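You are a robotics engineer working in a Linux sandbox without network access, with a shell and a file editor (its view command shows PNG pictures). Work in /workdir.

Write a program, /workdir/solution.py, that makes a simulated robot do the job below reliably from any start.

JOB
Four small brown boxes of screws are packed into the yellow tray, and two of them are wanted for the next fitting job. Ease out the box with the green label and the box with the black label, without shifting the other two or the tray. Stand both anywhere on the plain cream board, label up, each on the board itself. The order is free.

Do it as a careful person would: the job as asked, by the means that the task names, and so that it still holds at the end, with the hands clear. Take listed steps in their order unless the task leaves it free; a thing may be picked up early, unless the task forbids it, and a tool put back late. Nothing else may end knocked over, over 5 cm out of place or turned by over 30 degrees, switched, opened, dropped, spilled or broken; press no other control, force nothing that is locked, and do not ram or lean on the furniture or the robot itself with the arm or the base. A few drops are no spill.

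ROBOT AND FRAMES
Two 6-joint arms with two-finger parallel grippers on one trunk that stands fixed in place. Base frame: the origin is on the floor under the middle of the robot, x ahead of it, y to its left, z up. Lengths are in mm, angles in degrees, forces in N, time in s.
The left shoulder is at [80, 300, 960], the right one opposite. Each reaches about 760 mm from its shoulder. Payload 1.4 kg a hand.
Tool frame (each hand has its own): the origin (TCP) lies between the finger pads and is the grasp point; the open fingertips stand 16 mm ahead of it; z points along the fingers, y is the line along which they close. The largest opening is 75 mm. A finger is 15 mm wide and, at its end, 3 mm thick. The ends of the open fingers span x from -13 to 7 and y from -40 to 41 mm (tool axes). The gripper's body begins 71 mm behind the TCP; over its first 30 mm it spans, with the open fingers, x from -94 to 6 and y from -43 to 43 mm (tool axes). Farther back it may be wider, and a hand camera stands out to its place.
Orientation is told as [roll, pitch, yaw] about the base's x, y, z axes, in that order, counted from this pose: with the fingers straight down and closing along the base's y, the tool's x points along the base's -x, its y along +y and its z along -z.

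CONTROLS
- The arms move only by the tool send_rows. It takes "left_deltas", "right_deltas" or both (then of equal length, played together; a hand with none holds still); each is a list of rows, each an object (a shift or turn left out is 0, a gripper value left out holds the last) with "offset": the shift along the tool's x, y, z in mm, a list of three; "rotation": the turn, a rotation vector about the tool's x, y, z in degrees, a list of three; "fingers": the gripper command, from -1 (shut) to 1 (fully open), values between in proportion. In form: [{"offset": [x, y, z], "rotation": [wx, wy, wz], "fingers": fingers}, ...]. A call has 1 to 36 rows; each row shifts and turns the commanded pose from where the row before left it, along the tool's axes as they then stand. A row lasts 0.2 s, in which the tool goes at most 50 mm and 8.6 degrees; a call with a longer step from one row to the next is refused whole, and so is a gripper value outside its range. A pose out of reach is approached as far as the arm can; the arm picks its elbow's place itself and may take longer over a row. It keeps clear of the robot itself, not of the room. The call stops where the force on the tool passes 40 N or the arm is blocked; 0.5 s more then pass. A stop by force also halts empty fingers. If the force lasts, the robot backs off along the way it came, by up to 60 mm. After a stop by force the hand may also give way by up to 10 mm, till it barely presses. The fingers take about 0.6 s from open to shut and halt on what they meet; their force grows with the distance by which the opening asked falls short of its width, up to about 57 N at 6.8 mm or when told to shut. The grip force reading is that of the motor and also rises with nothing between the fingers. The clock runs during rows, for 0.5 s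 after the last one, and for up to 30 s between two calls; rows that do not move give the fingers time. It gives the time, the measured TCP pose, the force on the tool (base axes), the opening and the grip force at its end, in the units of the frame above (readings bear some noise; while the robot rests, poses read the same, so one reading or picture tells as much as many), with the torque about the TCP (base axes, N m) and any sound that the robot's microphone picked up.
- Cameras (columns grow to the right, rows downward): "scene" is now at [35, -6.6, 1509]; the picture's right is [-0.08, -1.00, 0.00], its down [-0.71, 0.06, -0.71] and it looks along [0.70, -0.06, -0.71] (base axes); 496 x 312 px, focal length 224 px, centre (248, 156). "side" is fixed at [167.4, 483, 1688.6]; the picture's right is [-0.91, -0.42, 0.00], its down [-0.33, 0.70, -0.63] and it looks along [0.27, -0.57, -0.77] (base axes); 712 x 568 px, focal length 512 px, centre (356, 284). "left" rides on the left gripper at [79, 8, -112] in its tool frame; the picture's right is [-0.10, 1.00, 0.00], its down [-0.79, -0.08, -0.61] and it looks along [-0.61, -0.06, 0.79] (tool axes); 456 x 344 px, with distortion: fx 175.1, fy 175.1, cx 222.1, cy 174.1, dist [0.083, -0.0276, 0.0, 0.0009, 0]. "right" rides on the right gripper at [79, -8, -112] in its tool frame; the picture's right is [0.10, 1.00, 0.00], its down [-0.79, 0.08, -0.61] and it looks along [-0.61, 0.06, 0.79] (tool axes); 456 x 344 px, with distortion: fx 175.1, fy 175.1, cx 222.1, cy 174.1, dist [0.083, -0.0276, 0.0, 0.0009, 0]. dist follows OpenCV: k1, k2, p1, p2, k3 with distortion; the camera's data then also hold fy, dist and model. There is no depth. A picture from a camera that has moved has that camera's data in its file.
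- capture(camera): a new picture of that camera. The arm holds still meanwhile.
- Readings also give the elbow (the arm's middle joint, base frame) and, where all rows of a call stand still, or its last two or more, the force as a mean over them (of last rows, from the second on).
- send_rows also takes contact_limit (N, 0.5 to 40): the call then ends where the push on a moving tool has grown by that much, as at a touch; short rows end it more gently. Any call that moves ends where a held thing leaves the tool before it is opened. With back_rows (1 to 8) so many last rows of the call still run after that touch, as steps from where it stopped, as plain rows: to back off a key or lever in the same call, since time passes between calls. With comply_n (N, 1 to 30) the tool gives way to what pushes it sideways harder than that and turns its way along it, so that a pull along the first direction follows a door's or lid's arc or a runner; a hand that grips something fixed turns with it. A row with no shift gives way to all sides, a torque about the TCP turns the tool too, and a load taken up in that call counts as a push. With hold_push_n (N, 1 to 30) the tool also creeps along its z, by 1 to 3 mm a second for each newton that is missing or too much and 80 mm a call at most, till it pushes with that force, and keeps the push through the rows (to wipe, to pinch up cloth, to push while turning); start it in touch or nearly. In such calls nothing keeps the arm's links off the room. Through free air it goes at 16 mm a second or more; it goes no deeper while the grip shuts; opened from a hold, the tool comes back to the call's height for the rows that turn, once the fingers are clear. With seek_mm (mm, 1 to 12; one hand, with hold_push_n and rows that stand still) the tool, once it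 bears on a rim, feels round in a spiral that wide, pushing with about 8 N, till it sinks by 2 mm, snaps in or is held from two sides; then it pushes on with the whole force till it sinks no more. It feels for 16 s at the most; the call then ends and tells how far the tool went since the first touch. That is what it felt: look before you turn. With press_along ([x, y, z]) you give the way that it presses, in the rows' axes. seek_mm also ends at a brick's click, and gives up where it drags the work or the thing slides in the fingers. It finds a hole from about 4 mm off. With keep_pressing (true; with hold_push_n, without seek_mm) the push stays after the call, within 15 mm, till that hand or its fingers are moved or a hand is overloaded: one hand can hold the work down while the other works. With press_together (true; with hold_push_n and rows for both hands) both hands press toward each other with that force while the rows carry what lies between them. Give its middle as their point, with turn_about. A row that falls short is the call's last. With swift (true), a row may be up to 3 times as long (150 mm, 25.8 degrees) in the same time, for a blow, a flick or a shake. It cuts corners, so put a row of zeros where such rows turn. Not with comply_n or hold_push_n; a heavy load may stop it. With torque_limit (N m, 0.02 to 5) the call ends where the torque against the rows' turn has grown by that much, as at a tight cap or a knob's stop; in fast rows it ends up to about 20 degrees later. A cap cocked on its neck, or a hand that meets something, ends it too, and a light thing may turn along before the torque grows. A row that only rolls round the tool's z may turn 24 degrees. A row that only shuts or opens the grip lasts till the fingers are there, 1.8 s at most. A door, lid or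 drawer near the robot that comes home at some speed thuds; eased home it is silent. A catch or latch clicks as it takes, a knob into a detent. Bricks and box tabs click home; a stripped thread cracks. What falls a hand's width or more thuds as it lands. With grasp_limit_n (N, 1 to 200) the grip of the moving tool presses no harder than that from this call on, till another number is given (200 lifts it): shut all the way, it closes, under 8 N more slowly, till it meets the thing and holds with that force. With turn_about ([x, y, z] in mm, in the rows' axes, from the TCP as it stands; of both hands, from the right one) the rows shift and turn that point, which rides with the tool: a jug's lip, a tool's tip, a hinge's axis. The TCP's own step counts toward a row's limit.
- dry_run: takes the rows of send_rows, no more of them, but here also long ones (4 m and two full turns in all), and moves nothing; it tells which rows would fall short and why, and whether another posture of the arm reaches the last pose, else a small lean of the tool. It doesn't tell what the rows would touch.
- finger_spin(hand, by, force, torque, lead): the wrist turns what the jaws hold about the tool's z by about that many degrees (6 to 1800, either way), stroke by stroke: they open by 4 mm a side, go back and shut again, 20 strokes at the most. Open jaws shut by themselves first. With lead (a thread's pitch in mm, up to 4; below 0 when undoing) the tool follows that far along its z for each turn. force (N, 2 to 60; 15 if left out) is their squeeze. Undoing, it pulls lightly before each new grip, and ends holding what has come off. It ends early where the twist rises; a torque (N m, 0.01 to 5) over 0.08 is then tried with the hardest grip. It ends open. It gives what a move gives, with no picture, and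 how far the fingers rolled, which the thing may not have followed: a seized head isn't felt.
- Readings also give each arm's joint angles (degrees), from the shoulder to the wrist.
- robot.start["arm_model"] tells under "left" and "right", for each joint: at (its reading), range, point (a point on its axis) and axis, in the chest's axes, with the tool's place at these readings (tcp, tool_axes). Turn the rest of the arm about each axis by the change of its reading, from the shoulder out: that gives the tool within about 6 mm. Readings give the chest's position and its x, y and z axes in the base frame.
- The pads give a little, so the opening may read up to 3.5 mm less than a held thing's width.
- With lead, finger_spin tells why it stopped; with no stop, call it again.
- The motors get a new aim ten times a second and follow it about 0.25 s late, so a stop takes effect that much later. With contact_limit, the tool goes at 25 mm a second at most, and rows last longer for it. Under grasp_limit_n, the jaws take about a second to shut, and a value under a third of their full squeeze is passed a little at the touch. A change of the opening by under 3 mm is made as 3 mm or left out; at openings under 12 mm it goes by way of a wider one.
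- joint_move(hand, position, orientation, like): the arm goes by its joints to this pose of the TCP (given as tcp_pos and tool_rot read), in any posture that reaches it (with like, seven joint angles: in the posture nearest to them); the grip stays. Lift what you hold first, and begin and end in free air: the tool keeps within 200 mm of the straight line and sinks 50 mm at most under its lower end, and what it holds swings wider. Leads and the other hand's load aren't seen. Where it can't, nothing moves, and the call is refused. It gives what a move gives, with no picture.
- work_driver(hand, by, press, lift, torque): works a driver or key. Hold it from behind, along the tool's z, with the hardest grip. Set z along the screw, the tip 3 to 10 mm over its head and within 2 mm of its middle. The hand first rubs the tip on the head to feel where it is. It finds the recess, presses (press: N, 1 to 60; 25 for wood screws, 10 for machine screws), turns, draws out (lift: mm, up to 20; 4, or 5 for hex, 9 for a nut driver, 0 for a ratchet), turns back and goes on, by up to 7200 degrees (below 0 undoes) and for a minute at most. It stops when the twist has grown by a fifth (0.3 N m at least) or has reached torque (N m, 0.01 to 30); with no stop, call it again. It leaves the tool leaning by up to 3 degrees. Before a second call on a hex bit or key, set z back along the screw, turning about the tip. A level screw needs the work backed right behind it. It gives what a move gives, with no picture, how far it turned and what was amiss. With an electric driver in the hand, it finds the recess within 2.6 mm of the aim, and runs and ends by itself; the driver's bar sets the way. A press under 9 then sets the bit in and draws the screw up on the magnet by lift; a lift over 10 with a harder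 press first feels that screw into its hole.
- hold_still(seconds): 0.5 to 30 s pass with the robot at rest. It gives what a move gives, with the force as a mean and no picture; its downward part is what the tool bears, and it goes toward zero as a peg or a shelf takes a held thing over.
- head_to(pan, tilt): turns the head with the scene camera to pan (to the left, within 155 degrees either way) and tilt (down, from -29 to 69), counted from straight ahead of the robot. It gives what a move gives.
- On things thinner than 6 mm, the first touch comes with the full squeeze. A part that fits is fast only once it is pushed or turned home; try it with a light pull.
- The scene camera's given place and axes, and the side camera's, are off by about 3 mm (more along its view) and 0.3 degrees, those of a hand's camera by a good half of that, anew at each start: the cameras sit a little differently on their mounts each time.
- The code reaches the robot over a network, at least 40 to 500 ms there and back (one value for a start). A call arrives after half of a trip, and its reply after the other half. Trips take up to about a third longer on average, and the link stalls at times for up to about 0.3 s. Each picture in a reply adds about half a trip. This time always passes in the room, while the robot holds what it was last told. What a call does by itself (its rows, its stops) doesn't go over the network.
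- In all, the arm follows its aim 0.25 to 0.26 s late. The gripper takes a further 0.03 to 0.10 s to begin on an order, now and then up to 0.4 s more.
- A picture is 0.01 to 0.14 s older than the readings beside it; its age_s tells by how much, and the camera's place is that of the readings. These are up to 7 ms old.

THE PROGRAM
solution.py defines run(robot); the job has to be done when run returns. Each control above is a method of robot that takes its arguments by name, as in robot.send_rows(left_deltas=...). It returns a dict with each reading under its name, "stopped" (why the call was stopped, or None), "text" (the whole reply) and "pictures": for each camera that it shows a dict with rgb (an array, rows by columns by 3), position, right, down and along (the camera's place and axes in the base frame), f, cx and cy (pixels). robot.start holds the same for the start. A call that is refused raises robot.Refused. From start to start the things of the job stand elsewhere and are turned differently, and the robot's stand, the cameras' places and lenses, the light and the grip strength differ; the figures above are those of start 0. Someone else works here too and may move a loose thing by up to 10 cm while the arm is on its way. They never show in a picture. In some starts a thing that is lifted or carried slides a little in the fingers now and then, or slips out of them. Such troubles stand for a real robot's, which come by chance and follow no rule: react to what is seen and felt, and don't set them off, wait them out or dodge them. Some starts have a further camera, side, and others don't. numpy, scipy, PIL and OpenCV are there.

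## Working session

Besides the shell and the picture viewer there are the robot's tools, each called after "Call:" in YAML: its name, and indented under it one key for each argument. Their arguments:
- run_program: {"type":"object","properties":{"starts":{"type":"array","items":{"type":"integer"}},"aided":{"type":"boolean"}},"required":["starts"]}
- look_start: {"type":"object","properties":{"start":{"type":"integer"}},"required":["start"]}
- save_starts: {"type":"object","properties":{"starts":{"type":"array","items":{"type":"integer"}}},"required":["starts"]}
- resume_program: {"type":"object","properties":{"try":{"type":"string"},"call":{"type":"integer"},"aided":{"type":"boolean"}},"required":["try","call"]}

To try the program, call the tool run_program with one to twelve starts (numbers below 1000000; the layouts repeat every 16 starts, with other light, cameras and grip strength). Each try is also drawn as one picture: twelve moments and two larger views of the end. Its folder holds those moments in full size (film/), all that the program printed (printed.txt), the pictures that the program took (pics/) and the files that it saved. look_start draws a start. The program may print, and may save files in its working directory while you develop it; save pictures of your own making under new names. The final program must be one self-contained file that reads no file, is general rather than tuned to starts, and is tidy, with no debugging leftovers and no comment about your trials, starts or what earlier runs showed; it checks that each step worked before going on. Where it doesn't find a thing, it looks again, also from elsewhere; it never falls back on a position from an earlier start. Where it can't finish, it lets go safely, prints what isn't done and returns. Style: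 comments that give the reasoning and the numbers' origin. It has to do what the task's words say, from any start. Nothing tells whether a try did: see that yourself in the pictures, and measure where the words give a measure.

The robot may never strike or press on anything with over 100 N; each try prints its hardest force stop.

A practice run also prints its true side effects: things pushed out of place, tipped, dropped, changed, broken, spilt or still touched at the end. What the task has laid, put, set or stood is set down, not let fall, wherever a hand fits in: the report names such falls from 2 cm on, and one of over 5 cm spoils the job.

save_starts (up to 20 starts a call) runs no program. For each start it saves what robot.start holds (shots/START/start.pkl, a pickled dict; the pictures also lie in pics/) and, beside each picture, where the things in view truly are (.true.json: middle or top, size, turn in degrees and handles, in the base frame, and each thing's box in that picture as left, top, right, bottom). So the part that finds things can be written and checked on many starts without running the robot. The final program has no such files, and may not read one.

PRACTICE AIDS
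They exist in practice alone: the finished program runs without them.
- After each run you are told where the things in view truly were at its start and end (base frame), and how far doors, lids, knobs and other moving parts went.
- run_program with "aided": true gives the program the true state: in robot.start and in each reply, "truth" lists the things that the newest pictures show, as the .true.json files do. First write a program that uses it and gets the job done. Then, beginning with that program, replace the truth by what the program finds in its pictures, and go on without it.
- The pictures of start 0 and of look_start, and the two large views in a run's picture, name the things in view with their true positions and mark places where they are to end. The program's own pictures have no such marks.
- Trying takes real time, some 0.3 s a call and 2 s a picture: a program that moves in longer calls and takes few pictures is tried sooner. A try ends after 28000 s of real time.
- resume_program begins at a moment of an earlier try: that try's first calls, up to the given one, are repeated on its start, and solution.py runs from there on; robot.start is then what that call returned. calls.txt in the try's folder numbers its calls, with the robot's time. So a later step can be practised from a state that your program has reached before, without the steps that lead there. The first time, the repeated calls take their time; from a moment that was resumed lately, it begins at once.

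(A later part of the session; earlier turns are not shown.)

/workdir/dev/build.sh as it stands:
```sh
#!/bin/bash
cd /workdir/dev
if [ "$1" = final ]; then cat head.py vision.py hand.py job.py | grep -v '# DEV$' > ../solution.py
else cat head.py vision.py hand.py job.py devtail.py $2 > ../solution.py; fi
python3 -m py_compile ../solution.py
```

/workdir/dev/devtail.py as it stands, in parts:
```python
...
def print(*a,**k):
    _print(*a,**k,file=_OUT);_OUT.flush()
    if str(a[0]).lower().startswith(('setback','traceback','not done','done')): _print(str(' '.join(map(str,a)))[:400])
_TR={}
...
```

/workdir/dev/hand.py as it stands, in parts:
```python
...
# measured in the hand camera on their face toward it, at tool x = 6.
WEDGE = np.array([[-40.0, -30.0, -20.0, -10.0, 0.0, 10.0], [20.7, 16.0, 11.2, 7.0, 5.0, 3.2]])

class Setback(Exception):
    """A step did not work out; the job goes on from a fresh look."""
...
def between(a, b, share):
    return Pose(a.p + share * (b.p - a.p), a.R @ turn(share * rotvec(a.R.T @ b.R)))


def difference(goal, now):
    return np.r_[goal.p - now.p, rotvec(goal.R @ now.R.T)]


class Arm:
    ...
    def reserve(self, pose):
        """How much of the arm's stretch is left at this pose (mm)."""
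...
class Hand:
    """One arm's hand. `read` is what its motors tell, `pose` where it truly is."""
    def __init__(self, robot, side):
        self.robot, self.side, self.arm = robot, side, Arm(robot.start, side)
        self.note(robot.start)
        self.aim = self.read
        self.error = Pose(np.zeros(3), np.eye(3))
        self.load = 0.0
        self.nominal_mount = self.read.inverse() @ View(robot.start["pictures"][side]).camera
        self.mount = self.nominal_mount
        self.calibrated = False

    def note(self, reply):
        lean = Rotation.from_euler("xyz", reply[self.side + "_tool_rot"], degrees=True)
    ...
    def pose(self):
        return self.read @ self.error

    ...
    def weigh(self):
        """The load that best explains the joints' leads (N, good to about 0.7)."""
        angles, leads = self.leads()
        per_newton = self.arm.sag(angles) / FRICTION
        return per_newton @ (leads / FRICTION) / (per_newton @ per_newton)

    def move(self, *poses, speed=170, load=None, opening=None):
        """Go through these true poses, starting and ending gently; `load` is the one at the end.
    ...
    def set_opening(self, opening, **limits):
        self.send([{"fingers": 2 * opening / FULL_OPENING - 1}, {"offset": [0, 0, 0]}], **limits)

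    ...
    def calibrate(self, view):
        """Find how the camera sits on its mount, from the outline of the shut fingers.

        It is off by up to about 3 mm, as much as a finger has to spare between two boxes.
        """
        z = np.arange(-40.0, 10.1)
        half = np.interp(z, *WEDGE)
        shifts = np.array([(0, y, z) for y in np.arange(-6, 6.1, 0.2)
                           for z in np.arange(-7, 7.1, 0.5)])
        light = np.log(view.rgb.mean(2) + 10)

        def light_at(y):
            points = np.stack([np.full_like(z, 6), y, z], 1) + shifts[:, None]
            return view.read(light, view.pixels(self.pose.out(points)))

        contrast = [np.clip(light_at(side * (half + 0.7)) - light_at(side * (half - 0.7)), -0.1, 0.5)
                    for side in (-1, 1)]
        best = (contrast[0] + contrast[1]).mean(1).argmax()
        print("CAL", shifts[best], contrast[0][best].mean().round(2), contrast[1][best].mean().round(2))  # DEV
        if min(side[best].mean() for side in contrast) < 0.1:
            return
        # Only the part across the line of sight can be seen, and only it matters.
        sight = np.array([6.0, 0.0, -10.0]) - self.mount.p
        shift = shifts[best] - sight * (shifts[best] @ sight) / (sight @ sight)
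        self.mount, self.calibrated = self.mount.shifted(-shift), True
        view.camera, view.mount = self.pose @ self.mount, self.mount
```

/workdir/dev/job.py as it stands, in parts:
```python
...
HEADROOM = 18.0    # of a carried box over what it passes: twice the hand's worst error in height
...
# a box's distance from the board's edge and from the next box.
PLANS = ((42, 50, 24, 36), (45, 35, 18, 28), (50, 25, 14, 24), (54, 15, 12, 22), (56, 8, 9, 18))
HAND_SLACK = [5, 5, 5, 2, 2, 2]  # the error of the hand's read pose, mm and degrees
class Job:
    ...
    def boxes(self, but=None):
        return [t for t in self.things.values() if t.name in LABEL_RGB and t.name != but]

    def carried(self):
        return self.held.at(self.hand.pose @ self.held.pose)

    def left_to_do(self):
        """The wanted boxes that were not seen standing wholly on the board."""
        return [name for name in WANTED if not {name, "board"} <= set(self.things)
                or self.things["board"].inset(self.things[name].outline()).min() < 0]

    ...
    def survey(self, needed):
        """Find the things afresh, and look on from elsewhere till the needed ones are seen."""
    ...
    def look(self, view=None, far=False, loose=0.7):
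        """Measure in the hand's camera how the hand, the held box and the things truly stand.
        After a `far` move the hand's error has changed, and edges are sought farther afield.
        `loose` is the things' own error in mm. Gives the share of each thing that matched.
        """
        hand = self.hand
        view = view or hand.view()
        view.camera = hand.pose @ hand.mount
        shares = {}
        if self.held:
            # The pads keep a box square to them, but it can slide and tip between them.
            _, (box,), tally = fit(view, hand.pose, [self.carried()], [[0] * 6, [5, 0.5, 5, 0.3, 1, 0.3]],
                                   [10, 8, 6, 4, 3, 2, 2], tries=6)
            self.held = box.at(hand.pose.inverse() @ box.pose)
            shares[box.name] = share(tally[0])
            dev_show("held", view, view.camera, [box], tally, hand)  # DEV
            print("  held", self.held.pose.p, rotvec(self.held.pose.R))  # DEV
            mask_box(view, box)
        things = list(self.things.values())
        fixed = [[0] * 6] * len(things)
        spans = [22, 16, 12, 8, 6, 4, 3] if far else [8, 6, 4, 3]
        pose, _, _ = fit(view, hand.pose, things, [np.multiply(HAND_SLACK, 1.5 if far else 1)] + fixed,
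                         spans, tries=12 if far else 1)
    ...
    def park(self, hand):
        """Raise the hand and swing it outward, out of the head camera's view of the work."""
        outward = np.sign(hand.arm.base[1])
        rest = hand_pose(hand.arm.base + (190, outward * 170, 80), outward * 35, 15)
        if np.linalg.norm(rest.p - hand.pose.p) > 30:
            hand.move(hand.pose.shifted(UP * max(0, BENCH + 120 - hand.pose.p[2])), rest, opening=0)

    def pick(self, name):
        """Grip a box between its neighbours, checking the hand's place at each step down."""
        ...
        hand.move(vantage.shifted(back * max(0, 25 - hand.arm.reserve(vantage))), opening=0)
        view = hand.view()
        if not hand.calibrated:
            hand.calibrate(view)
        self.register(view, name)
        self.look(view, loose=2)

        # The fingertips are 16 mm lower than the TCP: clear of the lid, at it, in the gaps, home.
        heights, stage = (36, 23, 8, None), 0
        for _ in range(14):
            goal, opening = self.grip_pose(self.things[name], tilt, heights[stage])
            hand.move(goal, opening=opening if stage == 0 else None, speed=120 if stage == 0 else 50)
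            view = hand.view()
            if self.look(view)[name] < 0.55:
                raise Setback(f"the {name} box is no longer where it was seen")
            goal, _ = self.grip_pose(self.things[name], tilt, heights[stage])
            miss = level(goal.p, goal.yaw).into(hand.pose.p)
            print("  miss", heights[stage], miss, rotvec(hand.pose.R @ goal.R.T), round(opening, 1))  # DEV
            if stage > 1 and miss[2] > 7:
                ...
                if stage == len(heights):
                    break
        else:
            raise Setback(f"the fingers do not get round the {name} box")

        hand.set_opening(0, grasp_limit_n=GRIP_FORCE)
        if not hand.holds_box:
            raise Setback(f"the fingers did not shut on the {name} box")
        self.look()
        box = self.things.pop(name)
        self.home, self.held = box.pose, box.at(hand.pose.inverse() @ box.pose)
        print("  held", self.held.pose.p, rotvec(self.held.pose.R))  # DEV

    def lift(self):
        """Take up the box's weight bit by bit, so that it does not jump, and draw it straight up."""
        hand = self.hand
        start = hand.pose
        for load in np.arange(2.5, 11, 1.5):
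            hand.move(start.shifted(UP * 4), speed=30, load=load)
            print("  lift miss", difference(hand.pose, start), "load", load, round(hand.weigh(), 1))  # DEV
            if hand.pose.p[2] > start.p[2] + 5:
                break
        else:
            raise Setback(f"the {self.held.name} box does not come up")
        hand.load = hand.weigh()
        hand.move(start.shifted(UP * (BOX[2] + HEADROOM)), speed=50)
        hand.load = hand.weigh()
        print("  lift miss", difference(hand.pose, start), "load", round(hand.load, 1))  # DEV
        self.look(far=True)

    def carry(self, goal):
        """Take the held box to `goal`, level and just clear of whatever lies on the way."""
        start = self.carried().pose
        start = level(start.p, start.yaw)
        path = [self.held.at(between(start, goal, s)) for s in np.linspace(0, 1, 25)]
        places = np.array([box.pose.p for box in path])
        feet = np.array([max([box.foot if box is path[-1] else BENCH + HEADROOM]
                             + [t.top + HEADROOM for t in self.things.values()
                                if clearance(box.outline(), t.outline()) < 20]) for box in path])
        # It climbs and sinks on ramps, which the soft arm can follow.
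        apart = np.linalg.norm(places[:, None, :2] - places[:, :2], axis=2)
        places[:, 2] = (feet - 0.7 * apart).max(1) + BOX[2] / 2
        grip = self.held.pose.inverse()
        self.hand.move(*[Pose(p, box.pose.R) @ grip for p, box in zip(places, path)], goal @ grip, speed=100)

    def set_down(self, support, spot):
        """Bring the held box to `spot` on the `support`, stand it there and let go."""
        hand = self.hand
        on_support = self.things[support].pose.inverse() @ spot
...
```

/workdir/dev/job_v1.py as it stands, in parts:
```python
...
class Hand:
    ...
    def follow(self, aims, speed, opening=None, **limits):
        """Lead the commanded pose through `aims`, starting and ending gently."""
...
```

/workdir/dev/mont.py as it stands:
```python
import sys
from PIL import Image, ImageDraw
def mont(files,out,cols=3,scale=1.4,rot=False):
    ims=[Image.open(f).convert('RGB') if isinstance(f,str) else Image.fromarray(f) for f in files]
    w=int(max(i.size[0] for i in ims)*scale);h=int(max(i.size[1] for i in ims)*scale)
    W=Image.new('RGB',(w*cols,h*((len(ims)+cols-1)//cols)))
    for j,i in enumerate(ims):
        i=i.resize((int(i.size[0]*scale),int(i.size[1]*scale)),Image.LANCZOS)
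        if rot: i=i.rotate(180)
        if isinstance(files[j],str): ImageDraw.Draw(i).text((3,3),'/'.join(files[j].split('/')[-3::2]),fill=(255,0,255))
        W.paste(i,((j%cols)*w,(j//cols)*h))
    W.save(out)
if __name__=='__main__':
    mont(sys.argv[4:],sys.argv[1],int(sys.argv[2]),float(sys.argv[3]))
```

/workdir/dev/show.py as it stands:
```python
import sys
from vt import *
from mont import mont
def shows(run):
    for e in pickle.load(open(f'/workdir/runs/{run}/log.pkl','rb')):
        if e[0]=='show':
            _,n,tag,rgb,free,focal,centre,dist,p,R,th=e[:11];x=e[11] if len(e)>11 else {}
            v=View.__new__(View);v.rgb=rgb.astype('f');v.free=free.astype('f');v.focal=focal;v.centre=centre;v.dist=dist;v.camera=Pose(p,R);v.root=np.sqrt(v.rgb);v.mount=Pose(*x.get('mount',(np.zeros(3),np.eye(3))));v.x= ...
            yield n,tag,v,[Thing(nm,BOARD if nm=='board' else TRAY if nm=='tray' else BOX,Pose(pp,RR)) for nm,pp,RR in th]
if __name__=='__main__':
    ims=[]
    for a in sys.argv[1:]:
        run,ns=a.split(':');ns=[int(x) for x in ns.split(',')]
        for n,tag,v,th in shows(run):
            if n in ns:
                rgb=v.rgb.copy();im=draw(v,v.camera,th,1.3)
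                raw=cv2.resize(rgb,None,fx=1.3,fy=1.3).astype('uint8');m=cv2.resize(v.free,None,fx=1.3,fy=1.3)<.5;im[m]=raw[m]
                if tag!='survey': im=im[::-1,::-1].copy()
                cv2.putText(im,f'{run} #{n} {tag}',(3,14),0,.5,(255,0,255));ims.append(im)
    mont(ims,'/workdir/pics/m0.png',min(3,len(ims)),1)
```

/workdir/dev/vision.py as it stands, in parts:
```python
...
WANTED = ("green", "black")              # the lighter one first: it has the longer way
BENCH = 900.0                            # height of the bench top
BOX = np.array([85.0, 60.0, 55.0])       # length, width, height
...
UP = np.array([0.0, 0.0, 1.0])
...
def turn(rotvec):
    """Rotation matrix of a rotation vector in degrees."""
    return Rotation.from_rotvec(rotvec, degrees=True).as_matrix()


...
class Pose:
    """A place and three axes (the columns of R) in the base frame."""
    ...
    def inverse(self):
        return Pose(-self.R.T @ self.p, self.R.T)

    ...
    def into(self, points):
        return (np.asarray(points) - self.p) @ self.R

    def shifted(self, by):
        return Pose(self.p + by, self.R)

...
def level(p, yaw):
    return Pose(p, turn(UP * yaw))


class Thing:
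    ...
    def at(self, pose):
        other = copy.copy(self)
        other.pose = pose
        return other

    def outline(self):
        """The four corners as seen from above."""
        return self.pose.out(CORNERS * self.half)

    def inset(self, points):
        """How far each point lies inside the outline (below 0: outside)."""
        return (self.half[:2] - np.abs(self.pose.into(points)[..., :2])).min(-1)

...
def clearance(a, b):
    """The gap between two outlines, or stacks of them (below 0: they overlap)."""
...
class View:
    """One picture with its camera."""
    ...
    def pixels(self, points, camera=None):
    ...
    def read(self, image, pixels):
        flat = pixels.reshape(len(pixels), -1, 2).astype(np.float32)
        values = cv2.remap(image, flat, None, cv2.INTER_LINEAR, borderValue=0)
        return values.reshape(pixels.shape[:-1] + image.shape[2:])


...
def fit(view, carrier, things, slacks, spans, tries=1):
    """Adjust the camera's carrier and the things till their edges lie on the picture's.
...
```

```bash
cd /workdir/runs; sed -n '/REL grip/,$p' 008_start2/dev.txt | cut -c1-215 | grep -v "register\|held  black"| head -120; grep -A1 "^\[" 008_start3/dev.txt | head -20 | cut -c1-200
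```

```text
REL grip [-1.4 -2.4 14.6] down [-5.   2.1 13.9] tilt 0 z 930.0
[18] t=22.6 r 5 rows [473.7, -244.4, 944.8] [1.0, -13.6, 1.5] F [-3.4, -1.8, -6.0] gap 59.0 26.2 
   TRUTH black [479.0, -247.0, 931.0] -180 0
  lift miss [-1.3  0.6  0.9  0.1  0.2  0.1] load 2.5 4.6
[19] t=24.1 r 4 rows [473.4, -246.6, 948.2] [0.5, -13.4, 1.4] F [-5.0, -1.2, -7.4] gap 59.0 26.0 
   TRUTH black [478.0, -249.0, 934.0] -180 1
  lift miss [-1.7 -1.7  4.4 -0.4  0.4 -0.1] load 4.0 5.5
[20] t=25.5 r 4 rows [477.2, -243.9, 949.4] [1.1, -14.4, 1.7] F [5.6, 0.1, -5.0] gap 59.0 25.9 
   TRUTH black [482.0, -247.0, 935.0] -180 0
  lift miss [ 2.2  1.1  5.5  0.2 -0.6  0.3] load 5.5 5.3
[21] t=28.5 r 8 rows [478.9, -244.6, 1020.8] [1.2, -17.2, 1.3] F [-3.5, -0.3, -1.6] gap 22.6 0.0 STOP stopped in row 7 (right hand): the held thing left the tool; the commanded pose is now the measured one
   TRUTH black [481.0, -247.0, 930.0] -180 0
Setback stopped in row 7 (right hand): the held thing left the tool; the commanded pose is now the measured one
REL lost [24.8 -4.3 87.5] down [-2.2  2.4 91. ] tilt 0 z 930.0
[23] t=30.0 r 2 rows [478.8, -245.3, 1020.9] [1.2, -17.2, 1.2] F [-0.3, 0.2, 0.3] gap 66.2 0.1 
[24] t=32.2 r 8 rows [399.9, -244.5, 1089.1] [1.3, -17.2, 1.4] F [5.4, 0.6, 3.8] gap 66.2 0.0 
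[25] t=34.7 r 9 rows [254.4, -463.8, 1038.1] [0.8, -18.6, -33.6] F [2.2, 0.2, 0.5] gap 22.2 0.0 
 #9 survey  board:1.00/34[420. 162. 909.]0 tray:0.72/34[ 485. -218.  918.]-0 green:0.97/20[ 480. -178.  930.]1 purple:0.92/20[ 480. -104.  930.]-0 blue:0.97/16[ 480. -325.  930.]-0 black:0.97/16[ 482. -251.  930.]-1
  plan black (10, 0, 0, 0)
[28] t=43.0 r 10 rows [421.3, -244.0, 1037.6] [0.2, -30.5, 0.1] F [-3.5, -2.0, -2.7] gap 0.0 27.1 
 #10 look err [-2.3 -9.1 -3.5] [-0.   2.2 -1.1] step [-2.1 -2.5 -1.9  0.7 -1.6  0.4] board:1.00/8 tray:0.89/66 green:0.87/34 purple:0.92/34 blue:0.91/35 black:0.93/23
[30] t=45.7 r 6 rows [480.1, -244.4, 997.1] [0.5, -12.6, 0.3] F [-8.5, -0.4, -3.1] gap 64.3 0.1 
 #11 look err [-0.4 -6.3  0.9] [-0.4  2.5 -0.9] step [ 2.9  2.8  3.6 -0.1  0.3  0.1] board:1.00/1 tray:0.88/23 green:0.91/39 purple:0.91/48 blue:0.91/43 black:0.86/37
  miss 36 [2.1 1.3 4.5] [ 0.  -0.1 -0.3] 64.6
[32] t=47.2 r 3 rows [478.0, -245.6, 976.5] [0.7, -11.8, 0.2] F [7.4, 0.7, 2.2] gap 64.3 0.1 
 #12 look err [ 0.5 -6.1  0.3] [-0.5  3.1 -1. ] step [ 0.9  0.3 -0.6 -0.1  0.7 -0.2] tray:0.77/17 green:0.93/35 purple:0.94/49 blue:0.91/40 black:0.94/37
  miss 23 [ 1.   0.5 -4.2] [ 0.1  1.3 -0.5] 64.4
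[34] t=48.4 r 2 rows [476.7, -245.6, 981.8] [0.7, -13.0, 0.8] F [5.7, 1.6, 1.9] gap 64.3 0.1 
 #13 look err [ 0.7 -6.8  0.1] [-0.5  3.4 -1.1] step [ 0.1 -0.8 -0.2  0.1  0.3 -0.1] board:1.00/1 tray:0.71/16 green:0.96/36 purple:0.85/47 blue:0.89/40 black:0.90/36
  miss 23 [-0.1 -0.2  1. ] [0.2 0.3 0.2] 64.4
[36] t=49.9 r 3 rows [476.3, -244.9, 966.6] [0.3, -13.3, 0.6] F [10.6, 0.8, 3.0] gap 64.3 0.0 
 #14 look err [ 1.1 -8.3  0.2] [-0.5  3.6 -1.3] step [ 0.5 -1.5  0.1 -0.   0.2 -0.2] tray:0.82/15 green:0.92/36 purple:0.93/46 blue:0.88/40 black:0.93/37
  miss 8 [-0.3 -1.1  0.5] [-0.3  0.2 -0.2] 64.5
[38] t=51.6 r 4 rows [475.4, -243.2, 943.7] [0.8, -13.4, 0.8] F [5.5, 0.1, 1.3] gap 64.3 0.0 
 #15 look err [ 1.2 -8.3  0.2] [-0.7  3.8 -1.4] step [ 0.  -0.   0.1 -0.2  0.2 -0.1] tray:0.75/8 green:0.83/35 purple:0.85/41 blue:0.90/40 black:0.92/38
  miss None [-1.3  0.5 -1.6] [0.1 0.4 0.1] 64.5
[40] t=53.2 r 2 rows [475.1, -243.3, 944.0] [0.6, -13.6, 1.0] F [5.5, 1.4, 2.1] gap 59.0 21.4 
   TRUTH black [481.0, -246.0, 931.0] -180 0
 #16 look err [ 1.3 -8.5  0.1] [-0.8  3.8 -1.4] step [ 0.1 -0.2 -0.2 -0.1  0.  -0. ] tray:0.77/9 green:0.83/34 purple:0.83/42 blue:0.84/43 black:0.92/37
  held [-3.   0.3 14.3] [   0.4 -170.2    0.2]
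REL grip [-2.5 -2.7 14.1] down [-5.8  2.4 13.1] tilt 0 z 931.0
[42] t=55.1 r 5 rows [471.1, -243.9, 945.5] [0.5, -12.6, 1.0] F [-5.3, -1.5, -7.7] gap 59.0 20.9 
   TRUTH black [477.0, -247.0, 932.0] -180 1
  lift miss [-4.1 -0.3  1.4 -0.1  0.9 -0. ] load 2.5 5.7
[43] t=56.5 r 4 rows [476.8, -243.3, 950.7] [0.7, -14.0, 1.0] F [-4.2, -0.7, -8.0] gap 59.0 20.8 
   TRUTH black [483.0, -246.0, 937.0] -180 1
  lift miss [ 1.6  0.3  6.6  0.1 -0.5  0. ] load 4.0 6.1
[44] t=58.8 r 8 rows [476.1, -244.0, 1018.1] [0.4, -13.8, 1.0] F [-7.7, -0.2, -9.5] gap 59.0 20.4 
   TRUTH black [482.0, -246.0, 1005.0] -180 0
  lift miss [ 0.9 -0.4 74.  -0.2 -0.3 -0. ] load 4.9
  held [-3.8  0.4 15.2] [   0.3 -170.     0.2]
 #18 far err [ 1.4 -7.3  0.1] [-0.6  3.4 -1.1] step [ 0.2  1.2  0.   0.2 -0.4  0.3] board:1.00/6 tray:0.96/21 green:0.92/32 purple:1.00/44 blue:0.91/39
REL lift [-2.1 -1.8 14.3] down [-5.5  1.6 13.4] tilt 0 z 1005.0
[46] t=62.2 r 13 rows [476.3, -109.5, 1016.9] [2.0, -17.2, 0.7] F [10.5, 3.6, -1.1] gap 59.0 20.6 
   TRUTH black [485.0, -116.0, 1001.0] -180 4
   TRUTH black [484.0, -116.0, 999.0] -180 4
REL left [-3.3 -6.6 17.8] down [-8.4  5.9 16.3] tilt 4 z 999.0
[48] t=64.4 r 9 rows [492.8, -260.4, 1000.2] [-1.6, -11.4, 2.2] F [3.3, 2.2, -1.7] gap 59.0 21.0 
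   TRUTH green [476.0, -248.0, 930.0] 164 0
   TRUTH black [499.0, -259.0, 987.0] -179 2
  held [-3.8  0.6 14.8] [   0.3 -169.8    0.4]
 #20 far err [ 2.  -4.   0.8] [-0.6  2.7 -1.1] step [ 0.4  3.3  0.5  0.  -0.6  0.1] tray:0.80/19 green:0.33/48 purple:0.90/46 blue:0.89/42
REL back [-3.2  1.9 14.1] down [-5.9 -1.8 13.2] tilt 2 z 987.0
[50] t=67.0 r 4 rows [499.8, -265.4, 998.3] [-1.6, -15.2, 1.6] F [10.1, 1.1, 6.9] gap 59.0 20.8 
   TRUTH green [485.0, -251.0, 930.0] 163 0
   TRUTH black [507.0, -265.0, 986.0] -180 2
  held [-4.   0.6 12.9] [   0.6 -168.1    0.6]
 #22 look err [ 2.2 -5.4  0.9] [-0.4  2.7 -1.1] step [ 0.3 -1.4  0.   0.2 -0.  -0. ] tray:0.83/15 green:0.21/58 purple:0.87/33 blue:0.88/44
[52] t=69.3 r 7 rows [501.3, -266.6, 995.4] [-1.8, -20.6, 2.8] F [3.9, -0.5, 12.4] gap 59.0 21.1 
   TRUTH black [508.0, -267.0, 985.0] -179 2
   TRUTH blue [480.0, -322.0, 930.0] 179 0
  held [-1.8  0.8 12.3] [   0.7 -167.7    0.6]
 #24 look err [ 1.6 -5.6  2.2] [-0.4  3.  -1.4] step [-0.6 -0.3  1.  -0.1  0.3 -0.3] tray:0.83/15 green:0.13/61 purple:0.97/33 blue:0.90/44
[54] t=72.0 r 9 rows [503.5, -269.2, 993.0] [-2.1, -23.6, 3.9] F [-3.0, -1.7, 14.5] gap 59.2 21.3 
   TRUTH black [510.0, -268.0, 985.0] -178 1
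  held [-3.   0.9  9.4] [   0.7 -167.6    0.5]
 #26 look err [ 1.6 -5.8  2.5] [-0.1  2.1 -0.8] step [ 0.  -0.2  0.3  0.4 -0.9  0.6] tray:1.00/16 green:0.27/64 purple:0.89/28 blue:0.90/45
[56] t=74.9 r 10 rows [505.1, -270.1, 989.1] [-2.2, -23.6, 4.1] F [-1.2, -0.5, 22.2] gap 59.4 22.0 
   TRUTH green [487.0, -251.0, 930.0] 163 0
   TRUTH black [512.0, -269.0, 985.0] -177 1
  held [-3.8  0.7  8.8] [   0.7 -167.5    0.6]
 #28 look err [ 2.4 -5.7  6. ] [ 0.1  1.3 -0.4] step [ 0.8 -0.   3.5  0.1 -0.8  0.5] tray:1.00/15 green:0.17/66 purple:1.00/26 blue:0.90/45
REL down [-4.5  1.1  6.2] down [-6.6 -1.3  3.9] tilt 1 z 985.0
[58] t=77.7 r 9 rows [510.6, -273.7, 991.8] [-1.8, -22.6, 5.9] F [-3.4, 2.9, 15.6] gap 59.4 22.1 
   TRUTH green [488.0, -252.0, 930.0] 164 0
   TRUTH black [516.0, -271.0, 985.0] -175 0
   TRUTH blue [481.0, -322.0, 930.0] 179 0
  borne 0.9
[59] t=78.7 r 2 rows [514.0, -275.5, 993.2] [-1.5, -21.2, 7.4] F [-3.9, 3.8, 8.0] gap 59.4 21.5 
   TRUTH green [489.0, -253.0, 931.0] 164 1
   TRUTH black [519.0, -272.0, 985.0] -174 1
   TRUTH blue [481.0, -322.0, 930.0] 178 0
  borne 5.0
[60] t=79.7 r 2 rows [517.5, -276.8, 993.3] [-1.1, -19.8, 8.5] F [-7.8, 3.7, 3.7] gap 59.4 21.8 
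   TRUTH green [490.0, -253.0, 932.0] 164 3
   TRUTH black [522.0, -273.0, 986.0] -172 2
  borne 5.0
[61] t=80.7 r 2 rows [520.8, -278.3, 993.5] [-0.6, -18.5, 9.4] F [-7.0, 2.6, 4.9] gap 59.2 21.6 
   TRUTH green [491.0, -254.0, 933.0] 164 4
   TRUTH black [525.0, -274.0, 986.0] -171 4
   TRUTH blue [481.0, -323.0, 930.0] 178 0
  borne 4.9
[62] t=81.7 r 2 rows [524.3, -279.8, 993.4] [-0.1, -17.3, 10.4] F [-8.7, 3.2, 4.3] gap 59.2 21.5 
   TRUTH green [492.0, -254.0, 934.0] 165 5
   TRUTH black [528.0, -275.0, 986.0] -170 5
  borne 4.6
[63] t=82.8 r 2 rows [527.8, -280.9, 994.1] [0.4, -16.2, 11.1] F [-0.5, 3.2, 9.2] gap 59.2 22.0 
   TRUTH green [493.0, -255.0, 935.0] 165 6
   TRUTH black [531.0, -276.0, 985.0] -169 6
   TRUTH purple [480.0, -100.0, 930.0] -180 0
  borne 4.4
[64] t=83.8 r 2 rows [546.3, -287.3, 994.0] [-0.6, -19.0, 12.1] F [-16.7, 1.8, -1.8] gap 59.2 21.2 
   TRUTH green [515.0, -262.0, 932.0] 165 2
   TRUTH black [550.0, -283.0, 985.0] -169 2
   TRUTH blue [481.0, -323.0, 930.0] 177 0
  borne -1.0
[65] t=84.6 r 3 rows [571.6, -292.2, 1003.8] [-2.9, -24.5, 13.3] F [-6.6, 0.9, 4.9] gap 59.4 21.8 
   TRUTH green [529.0, -266.0, 930.0] 165 0
   TRUTH black [570.0, -288.0, 985.0] -169 1
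   TRUTH blue [483.0, -323.0, 930.0] 175 0
[1] t=3.1 l 12 rows [249.7, 469.3, 1039.7] [0.0, -15.1, 35.0] F [-2.5, -2.3, -1.8] gap 0.0 44.3 
[2] t=6.3 r 12 rows [250.2, -470.2, 1040.6] [-0.1, -15.1, -34.7] F [-0.4, 1.7, -0.5] gap 0.0 44.3 
 #1 survey  board:1.00/26[589. 111. 909.]0 tray:0.73/33[ 576. -261.  918.]-0 green:0.97/18[ 572. -221.  930.]-0 blue:1.00/16[ 571. -366.  930.]-0 purple:0.95/20[ 573. -147.  930.]-1 black:1.00/16[ 572
--
[5] t=15.8 r 11 rows [511.3, -291.9, 1038.3] [0.3, -27.1, -0.1] F [-9.8, -0.3, -6.4] gap 0.0 44.3 
CAL [ 0.   0.4 -7. ] 0.38 0.48
--
[7] t=18.6 r 6 rows [528.0, -292.9, 977.6] [0.1, -12.8, 0.8] F [-9.2, -0.6, -5.5] gap 65.0 0.0 
 #3 look err [-7.5  2.7 -0.6] [ 0.4  0.1 -1.8] step [ 1.4  1.8 -1.7 -0.1 -1.1  0.1] board:1.00/8 tray:0.91/63 green:0.93/14 blue:0.87/16 purple:0.84/33 black:0.94/28
--
[9] t=20.9 r 5 rows [540.2, -296.4, 1000.6] [-0.1, -19.1, 0.3] F [-3.4, 1.6, -1.7] gap 65.0 0.1 
 #4 look err [-6.5  3.8 -0. ] [ 0.9  2.4 -1.8] step [ 1.   1.   1.3  0.3  2.3 -0. ] board:1.00/13 tray:0.94/68 green:0.90/26 blue:0.94/27 purple:0.98/38 black:0.93/31
--
[11] t=22.9 r 3 rows [551.4, -297.7, 1021.9] [-0.7, -24.8, 0.7] F [-7.4, 0.4, -4.2] gap 65.0 0.1 
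 #5 look err [-6.8  4.  -1.4] [ 0.9  2.4 -1.7] step [-0.4  0.3 -0.7 -0.1 -0.   0. ] board:1.00/12 tray:0.94/31 green:0.97/36 blue:0.93/38 purple:0.98/41 black:0.94/33
--
[13] t=25.5 r 6 rows [537.4, -296.2, 978.1] [0.4, -15.3, 0.6] F [-4.5, 1.5, -1.6] gap 65.0 0.0 
 #6 look err [-6.5  3.6  0.6] [ 0.7  2.5 -1.8] step [ 0.5 -0.4  0.9  0.1  0.1 -0.1] board:1.00/6 tray:0.97/66 green:0.97/18 blue:0.89/22 purple:0.96/37 black:0.89/29
--
[15] t=27.6 r 4 rows [553.9, -294.7, 1009.2] [-0.2, -23.4, 0.7] F [6.1, -0.7, 2.5] gap 65.0 0.1 
```

```bash
cd /workdir/runs; grep CAL 00[4578]*/dev.txt; cd ../dev; cat > t11.py <<'E'
from show import *
exec(open('hand.py').read())
ims=[]
for run in sys.argv[1:]:
    L=pickle.load(open(f'/workdir/runs/{run}/log.pkl','rb'))
    class R: start=L[0][3]
    h=Hand(R,'right')
    pic=[e[3]['pictures']['right'] for e in L if e[0]=='call' and e[1]=='capture' and e[2]['camera']=='right'][0]
    v=View(pic);v.camera=h.nominal_mount
    S=7;x0,y0=185,125
    im=cv2.resize(v.rgb[y0:y0+85,x0:x0+70],None,fx=S,fy=S,interpolation=cv2.INTER_CUBIC);im=(255*(im.clip(0,255)/255)**.6).astype('uint8')
    z=np.arange(-40,16.1,4)
    for s in (-1,1):
        for p in v.pixels(np.stack([0*z+6,s*np.interp(z,*WEDGE),z],1)): cv2.circle(im,tuple(((p-(x0,y0)+.5)*S).astype(int)),2,(0,255,255),-1)
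    ims.append(im[::-1,::-1].copy())
mont(ims,'/workdir/pics/m0.png',3,1)
E
python3 t11.py 007_start0 007_start2 007_start3 007_start4 007_start5 007_start6
```

```text
004_start0/dev.txt:CAL [0.  0.4 0. ] 0.42 0.49
004_start1/dev.txt:CAL [ 0.   0.2 -7. ] 0.35 0.46
004_start3/dev.txt:CAL [ 0.   0.6 -7. ] 0.41 0.45
005_start2/dev.txt:CAL [ 0.   0.4 -1.5] 0.47 0.46
005_start3/dev.txt:CAL [ 0.   0.6 -7. ] 0.41 0.46
005_start4/dev.txt:CAL [ 0.   0.4 -4. ] 0.37 0.42
005_start5/dev.txt:CAL [ 0.   0.2 -3. ] 0.45 0.46
005_start6/dev.txt:CAL [ 0.   1.6 -1. ] 0.47 0.48
005_start7/dev.txt:CAL [ 0.  -0.6 -4. ] 0.41 0.44
007_start0/dev.txt:CAL [ 0.   0.4 -0.5] 0.43 0.5
007_start2/dev.txt:CAL [ 0.   0.2 -1.5] 0.42 0.49
007_start3/dev.txt:CAL [ 0.   0.4 -7. ] 0.37 0.48
007_start4/dev.txt:CAL [ 0.   0.4 -4.5] 0.37 0.5
007_start5/dev.txt:CAL [ 0.   0.2 -3.5] 0.47 0.5
007_start6/dev.txt:CAL [ 0.   1.4 -1.5] 0.45 0.5
008_start2/dev.txt:CAL [ 0.   0.4 -1. ] 0.47 0.47
008_start3/dev.txt:CAL [ 0.   0.4 -7. ] 0.38 0.48
```

View /workdir/pics/m0.png

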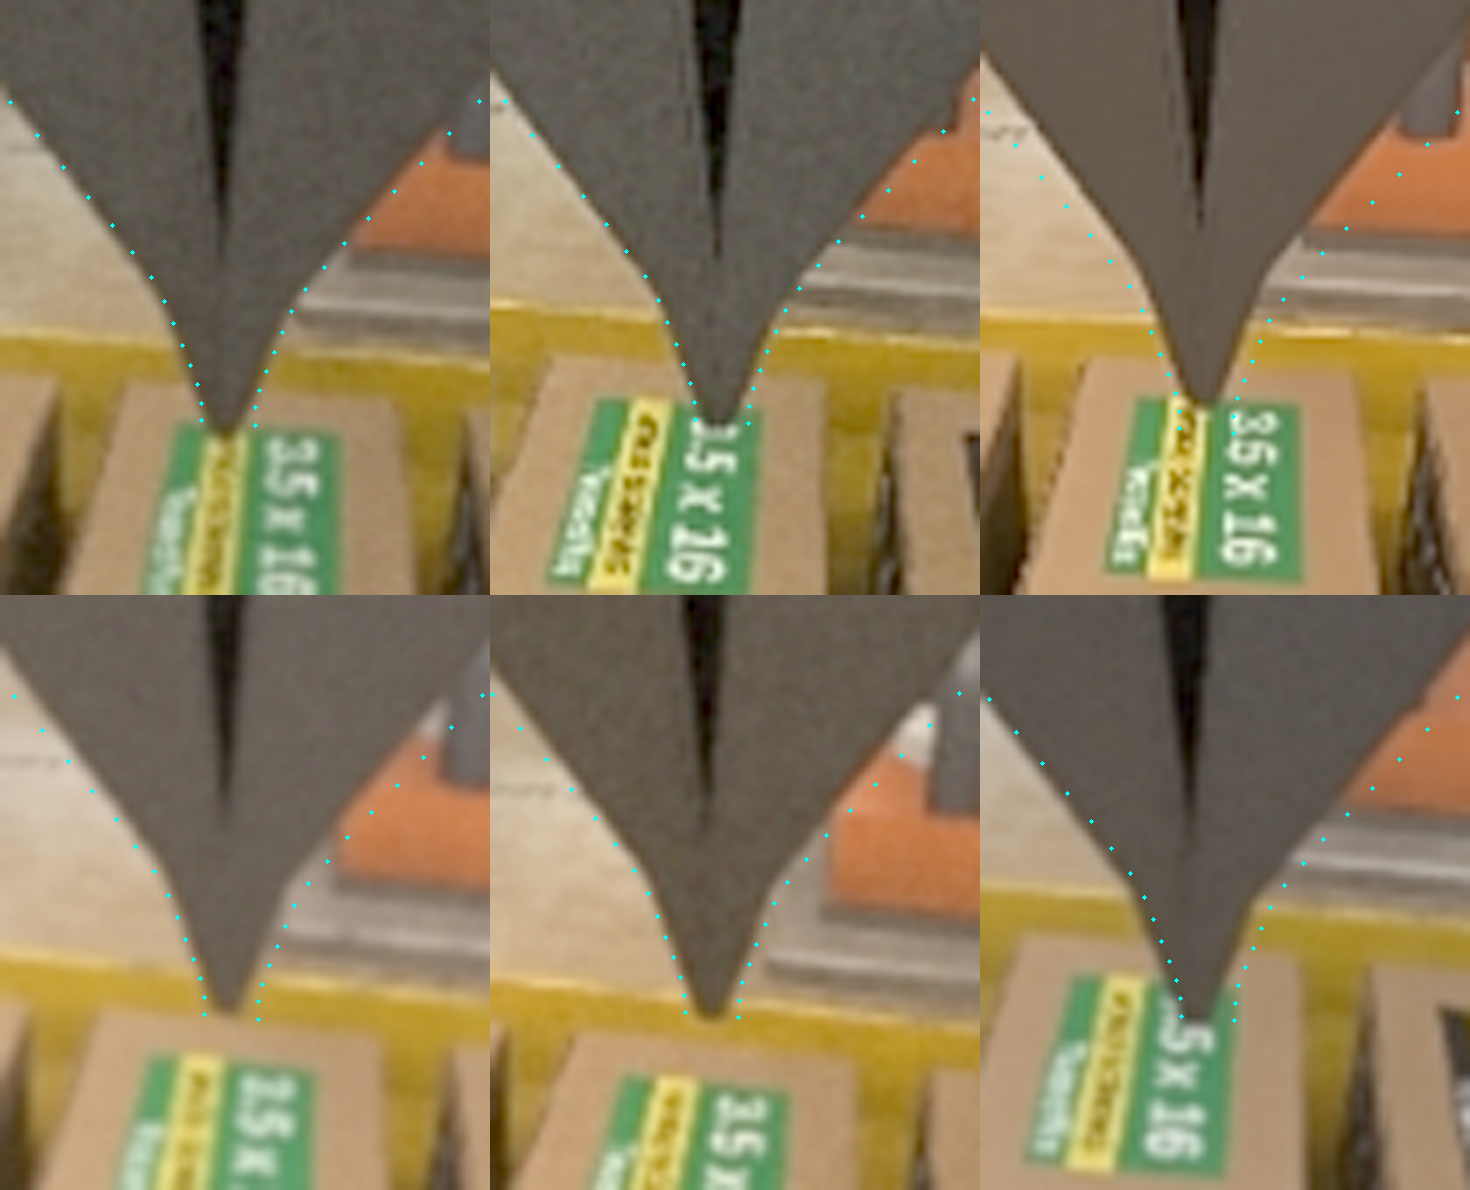

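```bash
cd /workdir/dev; python3 - <<'E'
s=open('hand.py').read()
s=s.replace("[[-40.0, -30.0, -20.0, -10.0, 0.0, 10.0], [20.7","[[-43.0, -33.0, -23.0, -13.0, -3.0, 7.0], [20.7")
s=s.replace("z = np.arange(-40.0, 10.1)","z = np.arange(WEDGE[0, 0], WEDGE[0, -1])")
s=s.replace("for z in np.arange(-7, 7.1, 0.5)])","for z in np.arange(-8, 8.1, 0.5)])")
open('hand.py','w').write(s)

s=open('job.py').read()
s=s.replace("PLANS = ((42, 50, 24, 36), (45, 35, 18, 28), (50, 25, 14, 24), (54, 15, 12, 22), (56, 8, 9, 18))",
"PLANS = ((38, 30, 20, 30), (42, 25, 16, 26), (46, 20, 14, 24), (50, 16, 12, 22), (54, 12, 10, 22),\n         (57, 5, 8, 20))")
a=s.index("            # The pads keep a box square");b=s.index("            shares[box.name]")
s=s[:a]+'''            # The pads keep a box square to them, but it can slide between them.
            slacks = [[0] * 6, [3, 0.5, 7, 0.3, 1, 0.3]]
            _, (box,), tally = fit(view, hand.pose, [self.carried()], slacks, [12, 8, 6, 4, 3, 2], tries=5)
            self.held = box.at(Pose(hand.pose.into(box.pose.p), self.held.pose.R))
'''+s[b:]
a=s.index("        self.look(far=True)\n\n    def carry")
s=s[:a]+'''        self.look()

    def passing_height(self, box):
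        """How high the box's middle has to be here to clear what lies under it or close by."""
        tops = [t.top for t in self.things.values() if clearance(box.outline(), t.outline()) < 20]
        return max([BENCH] + tops) + HEADROOM + BOX[2] / 2

    def carry(self, goal):
        """Take the held box to above `goal`, level and just clear of whatever lies on the way."""
        start = self.carried().pose
        path = [between(level(start.p, start.yaw), goal, share) for share in np.linspace(0, 1, 25)]
        places = np.array([pose.p for pose in path])
        heights = np.array([self.passing_height(self.held.at(pose)) for pose in path])
        # It climbs and sinks on ramps, which the soft arm can follow.
        apart = np.linalg.norm(places[:, None, :2] - places[:, :2], axis=2)
        places[:, 2] = (heights - 0.7 * apart).max(1)
        grip = self.held.pose.inverse()
        self.hand.move(*[Pose(p, pose.R) @ grip for p, pose in zip(places, path)], speed=110)

    def set_down(self, spot, landmarks):
        """Bring the held box to `spot`, steering by the `landmarks`, stand it there and let go."""
        there = self.held.at(spot)
        # It may be off by what keeps it on the board and leaves a finger's room beside it.
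        edge = self.things["board"].inset(there.outline()).min()
        tolerance = max(3, min([12, abs(edge) - 3] + [clearance(there.outline(), other.outline()) - 11
                                                      for other in self.boxes()]))
        self.carry(spot)
        for attempt in range(7):
            shares = self.look(far=attempt == 0)
            if max(shares[name] for name in landmarks) < 0.55:
                raise Setback("the place for the box does not look as it did")
            box = self.carried()
            aside = np.linalg.norm((box.outline() - there.outline())[:, :2], axis=1).max()
            low = box.foot < there.foot + 8
            print("  box miss", difference(box.pose, spot), "aside", aside.round(1), "tol", round(tolerance, 1), "weigh", round(self.hand.weigh(), 1))  # DEV
            if low and aside < tolerance:
                return self.release()
            # Down only from nearly above the spot, and never sideways along the support.
            down = not low and aside < tolerance + 4
            height = spot.p[2] - 2 if down else self.passing_height(there)
            self.shift(Pose([*spot.p[:2], height], spot.R) @ self.held.pose.inverse())
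        raise Setback("the box does not get to its place")

    def shift(self, pose, load=None):
        """A short move with a box. Under a load the robot may take its lag for a block and stop."""
        try:
            self.hand.move(pose, speed=45, load=load)
        except Setback:
            if not self.hand.holds_box:
                raise

    def release(self):
        """Lower the box till something bears it and a newton more, and only then open."""
        hand = self.hand
        start = hand.pose
        for depth in range(2, 100, 6):
            self.shift(start.shifted(UP * -depth), load=-1.5)
            print("  borne", round(hand.weigh(), 1), difference(hand.pose, start))  # DEV
            if hand.weigh() < 0 or start.p[2] - hand.pose.p[2] < depth - 8:
                break
        self.shift(hand.pose, load=0)
        hand.set_opening(BOX[1] + 8)
        self.held = None

    # ----- The whole -----

    def clear(self):
        """Open an empty hand, draw it up and back out of any gap, and park both."""
        hand = self.hand
        self.held, hand.load = None, 0.0
        if hand.engaged:
            hand.set_opening(max(hand.gap, BOX[1] + 5))
            back = turn(UP * hand.pose.yaw) @ (-1, 0, 0)
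            hand.move(hand.pose.shifted(UP * 30 + 15 * back), hand.pose.shifted(UP * 70 + 80 * back), speed=90)
            hand.engaged = False
        for each in self.hands:
            self.park(each)

    def free_spot(self):
        grip = self.held.pose.inverse()
        return next(filter(None, (self.spot(self.held, grip, plan) for plan in PLANS)), None)

    def step(self):
        """Take the next box to the board, or go on with the one in the hand; False if none is left."""
        if self.held and self.hand.holds_box:
            # Back over the box's old place, the arm leaves the head a free view of the board.
            self.carry(self.home)
            self.look(far=True)
            found = self.survey(["board"])
            self.things.update({n: found[n] for n in self.things if n in found and (
                n == "board" or found["board"].inset(found[n].pose.p) > 0)})
            spot = self.free_spot()
        else:
            self.clear()
            needed = ("tray", "board", *WANTED)
            self.things = self.survey(needed)
            if not self.left_to_do():
                return False
            if not set(needed) <= set(self.things):
                raise Setback("not found: " + ", ".join(set(needed) - set(self.things)))
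            self.pick(self.left_to_do()[0])
            spot = self.free_spot()
            self.lift()
        if spot:
            print("  spot", spot.p, round(spot.yaw), "reserve", round(self.hand.arm.reserve(spot @ self.held.pose.inverse())))  # DEV
            self.set_down(spot, ["board"])
        else:
            self.set_down(self.home, list(self.things))
        return True


def run(robot):
    job = Job(robot)
    for _ in range(10):
        try:
            if not job.step():
                print("Done: both boxes stand on the board.")
                return
        except (Setback, robot.Refused) as why:
            print("Setback:", why)
    print("Not done:", job.left_to_do())
'''
s=s.replace('''        heights, stage = (36, 23, 8, None), 0
''','''        heights, stage = (36, 23, 8, None), 0
        hand.engaged = True
''')
open('job.py','w').write(s)
s=open('hand.py').read()
s=s.replace("        self.calibrated = False\n","        self.calibrated = False\n        self.engaged = False\n")
open('hand.py','w').write(s)
s=open('devtail.py').read()
s=s.replace("_print(str(' '.join(map(str,a)))[:400])","_print(str(' '.join(map(str,a))).replace('; the commanded pose is now the measured one','')[-300:])")
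open('devtail.py','w').write(s)
E
./build.sh; cat > summ.py <<'E'
import sys,glob,re
for r in sys.argv[1:]:
  for f in sorted(glob.glob(f'/workdir/runs/{r}_*/dev.txt'),key=lambda f:int(f.split('start')[1].split('/')[0])):
    o=[];h0=None
    for l in open(f):
        l=l.strip()
        if l.startswith('plan'): o.append('\n   '+l.split()[1]+l.split('(')[1][:2]);h0=None;n=0
        elif l.startswith('miss'): o.append('.')
        elif l.startswith('held ['):
            import numpy as np
            v=np.array(l.split('[')[1].split(']')[0].split(),float)
            if h0 is None:h0=v
            else:o.append(f' s{np.linalg.norm(v-h0):.0f}')
        elif l.startswith('spot'): o.append(' res'+l.split()[-1])
        elif l.startswith('box miss'):
            v=l.split('[')[1].split(']')[0].split();o.append(f"({l.split('aside')[1].split()[0]},z{float(v[2]):.0f})")
        elif ' far ' in l: o.append(' far:'+(re.findall(r'board:(\S+)',l)+['-'])[0])
        elif l.startswith('borne'): o.append(' b'+l.split()[1])
        elif 'STOP' in l: o.append(' STOP['+l.split('STOP')[1].split(':')[1].split(';')[0][:22]+']')
        elif l.startswith(('Setback','Done','Not done','Traceback')) and 'stopped in' not in l: o.append(' <'+l[:50]+'>')
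    print(f.split('/')[-2],''.join(o))
E
```

```text
(no output)
```

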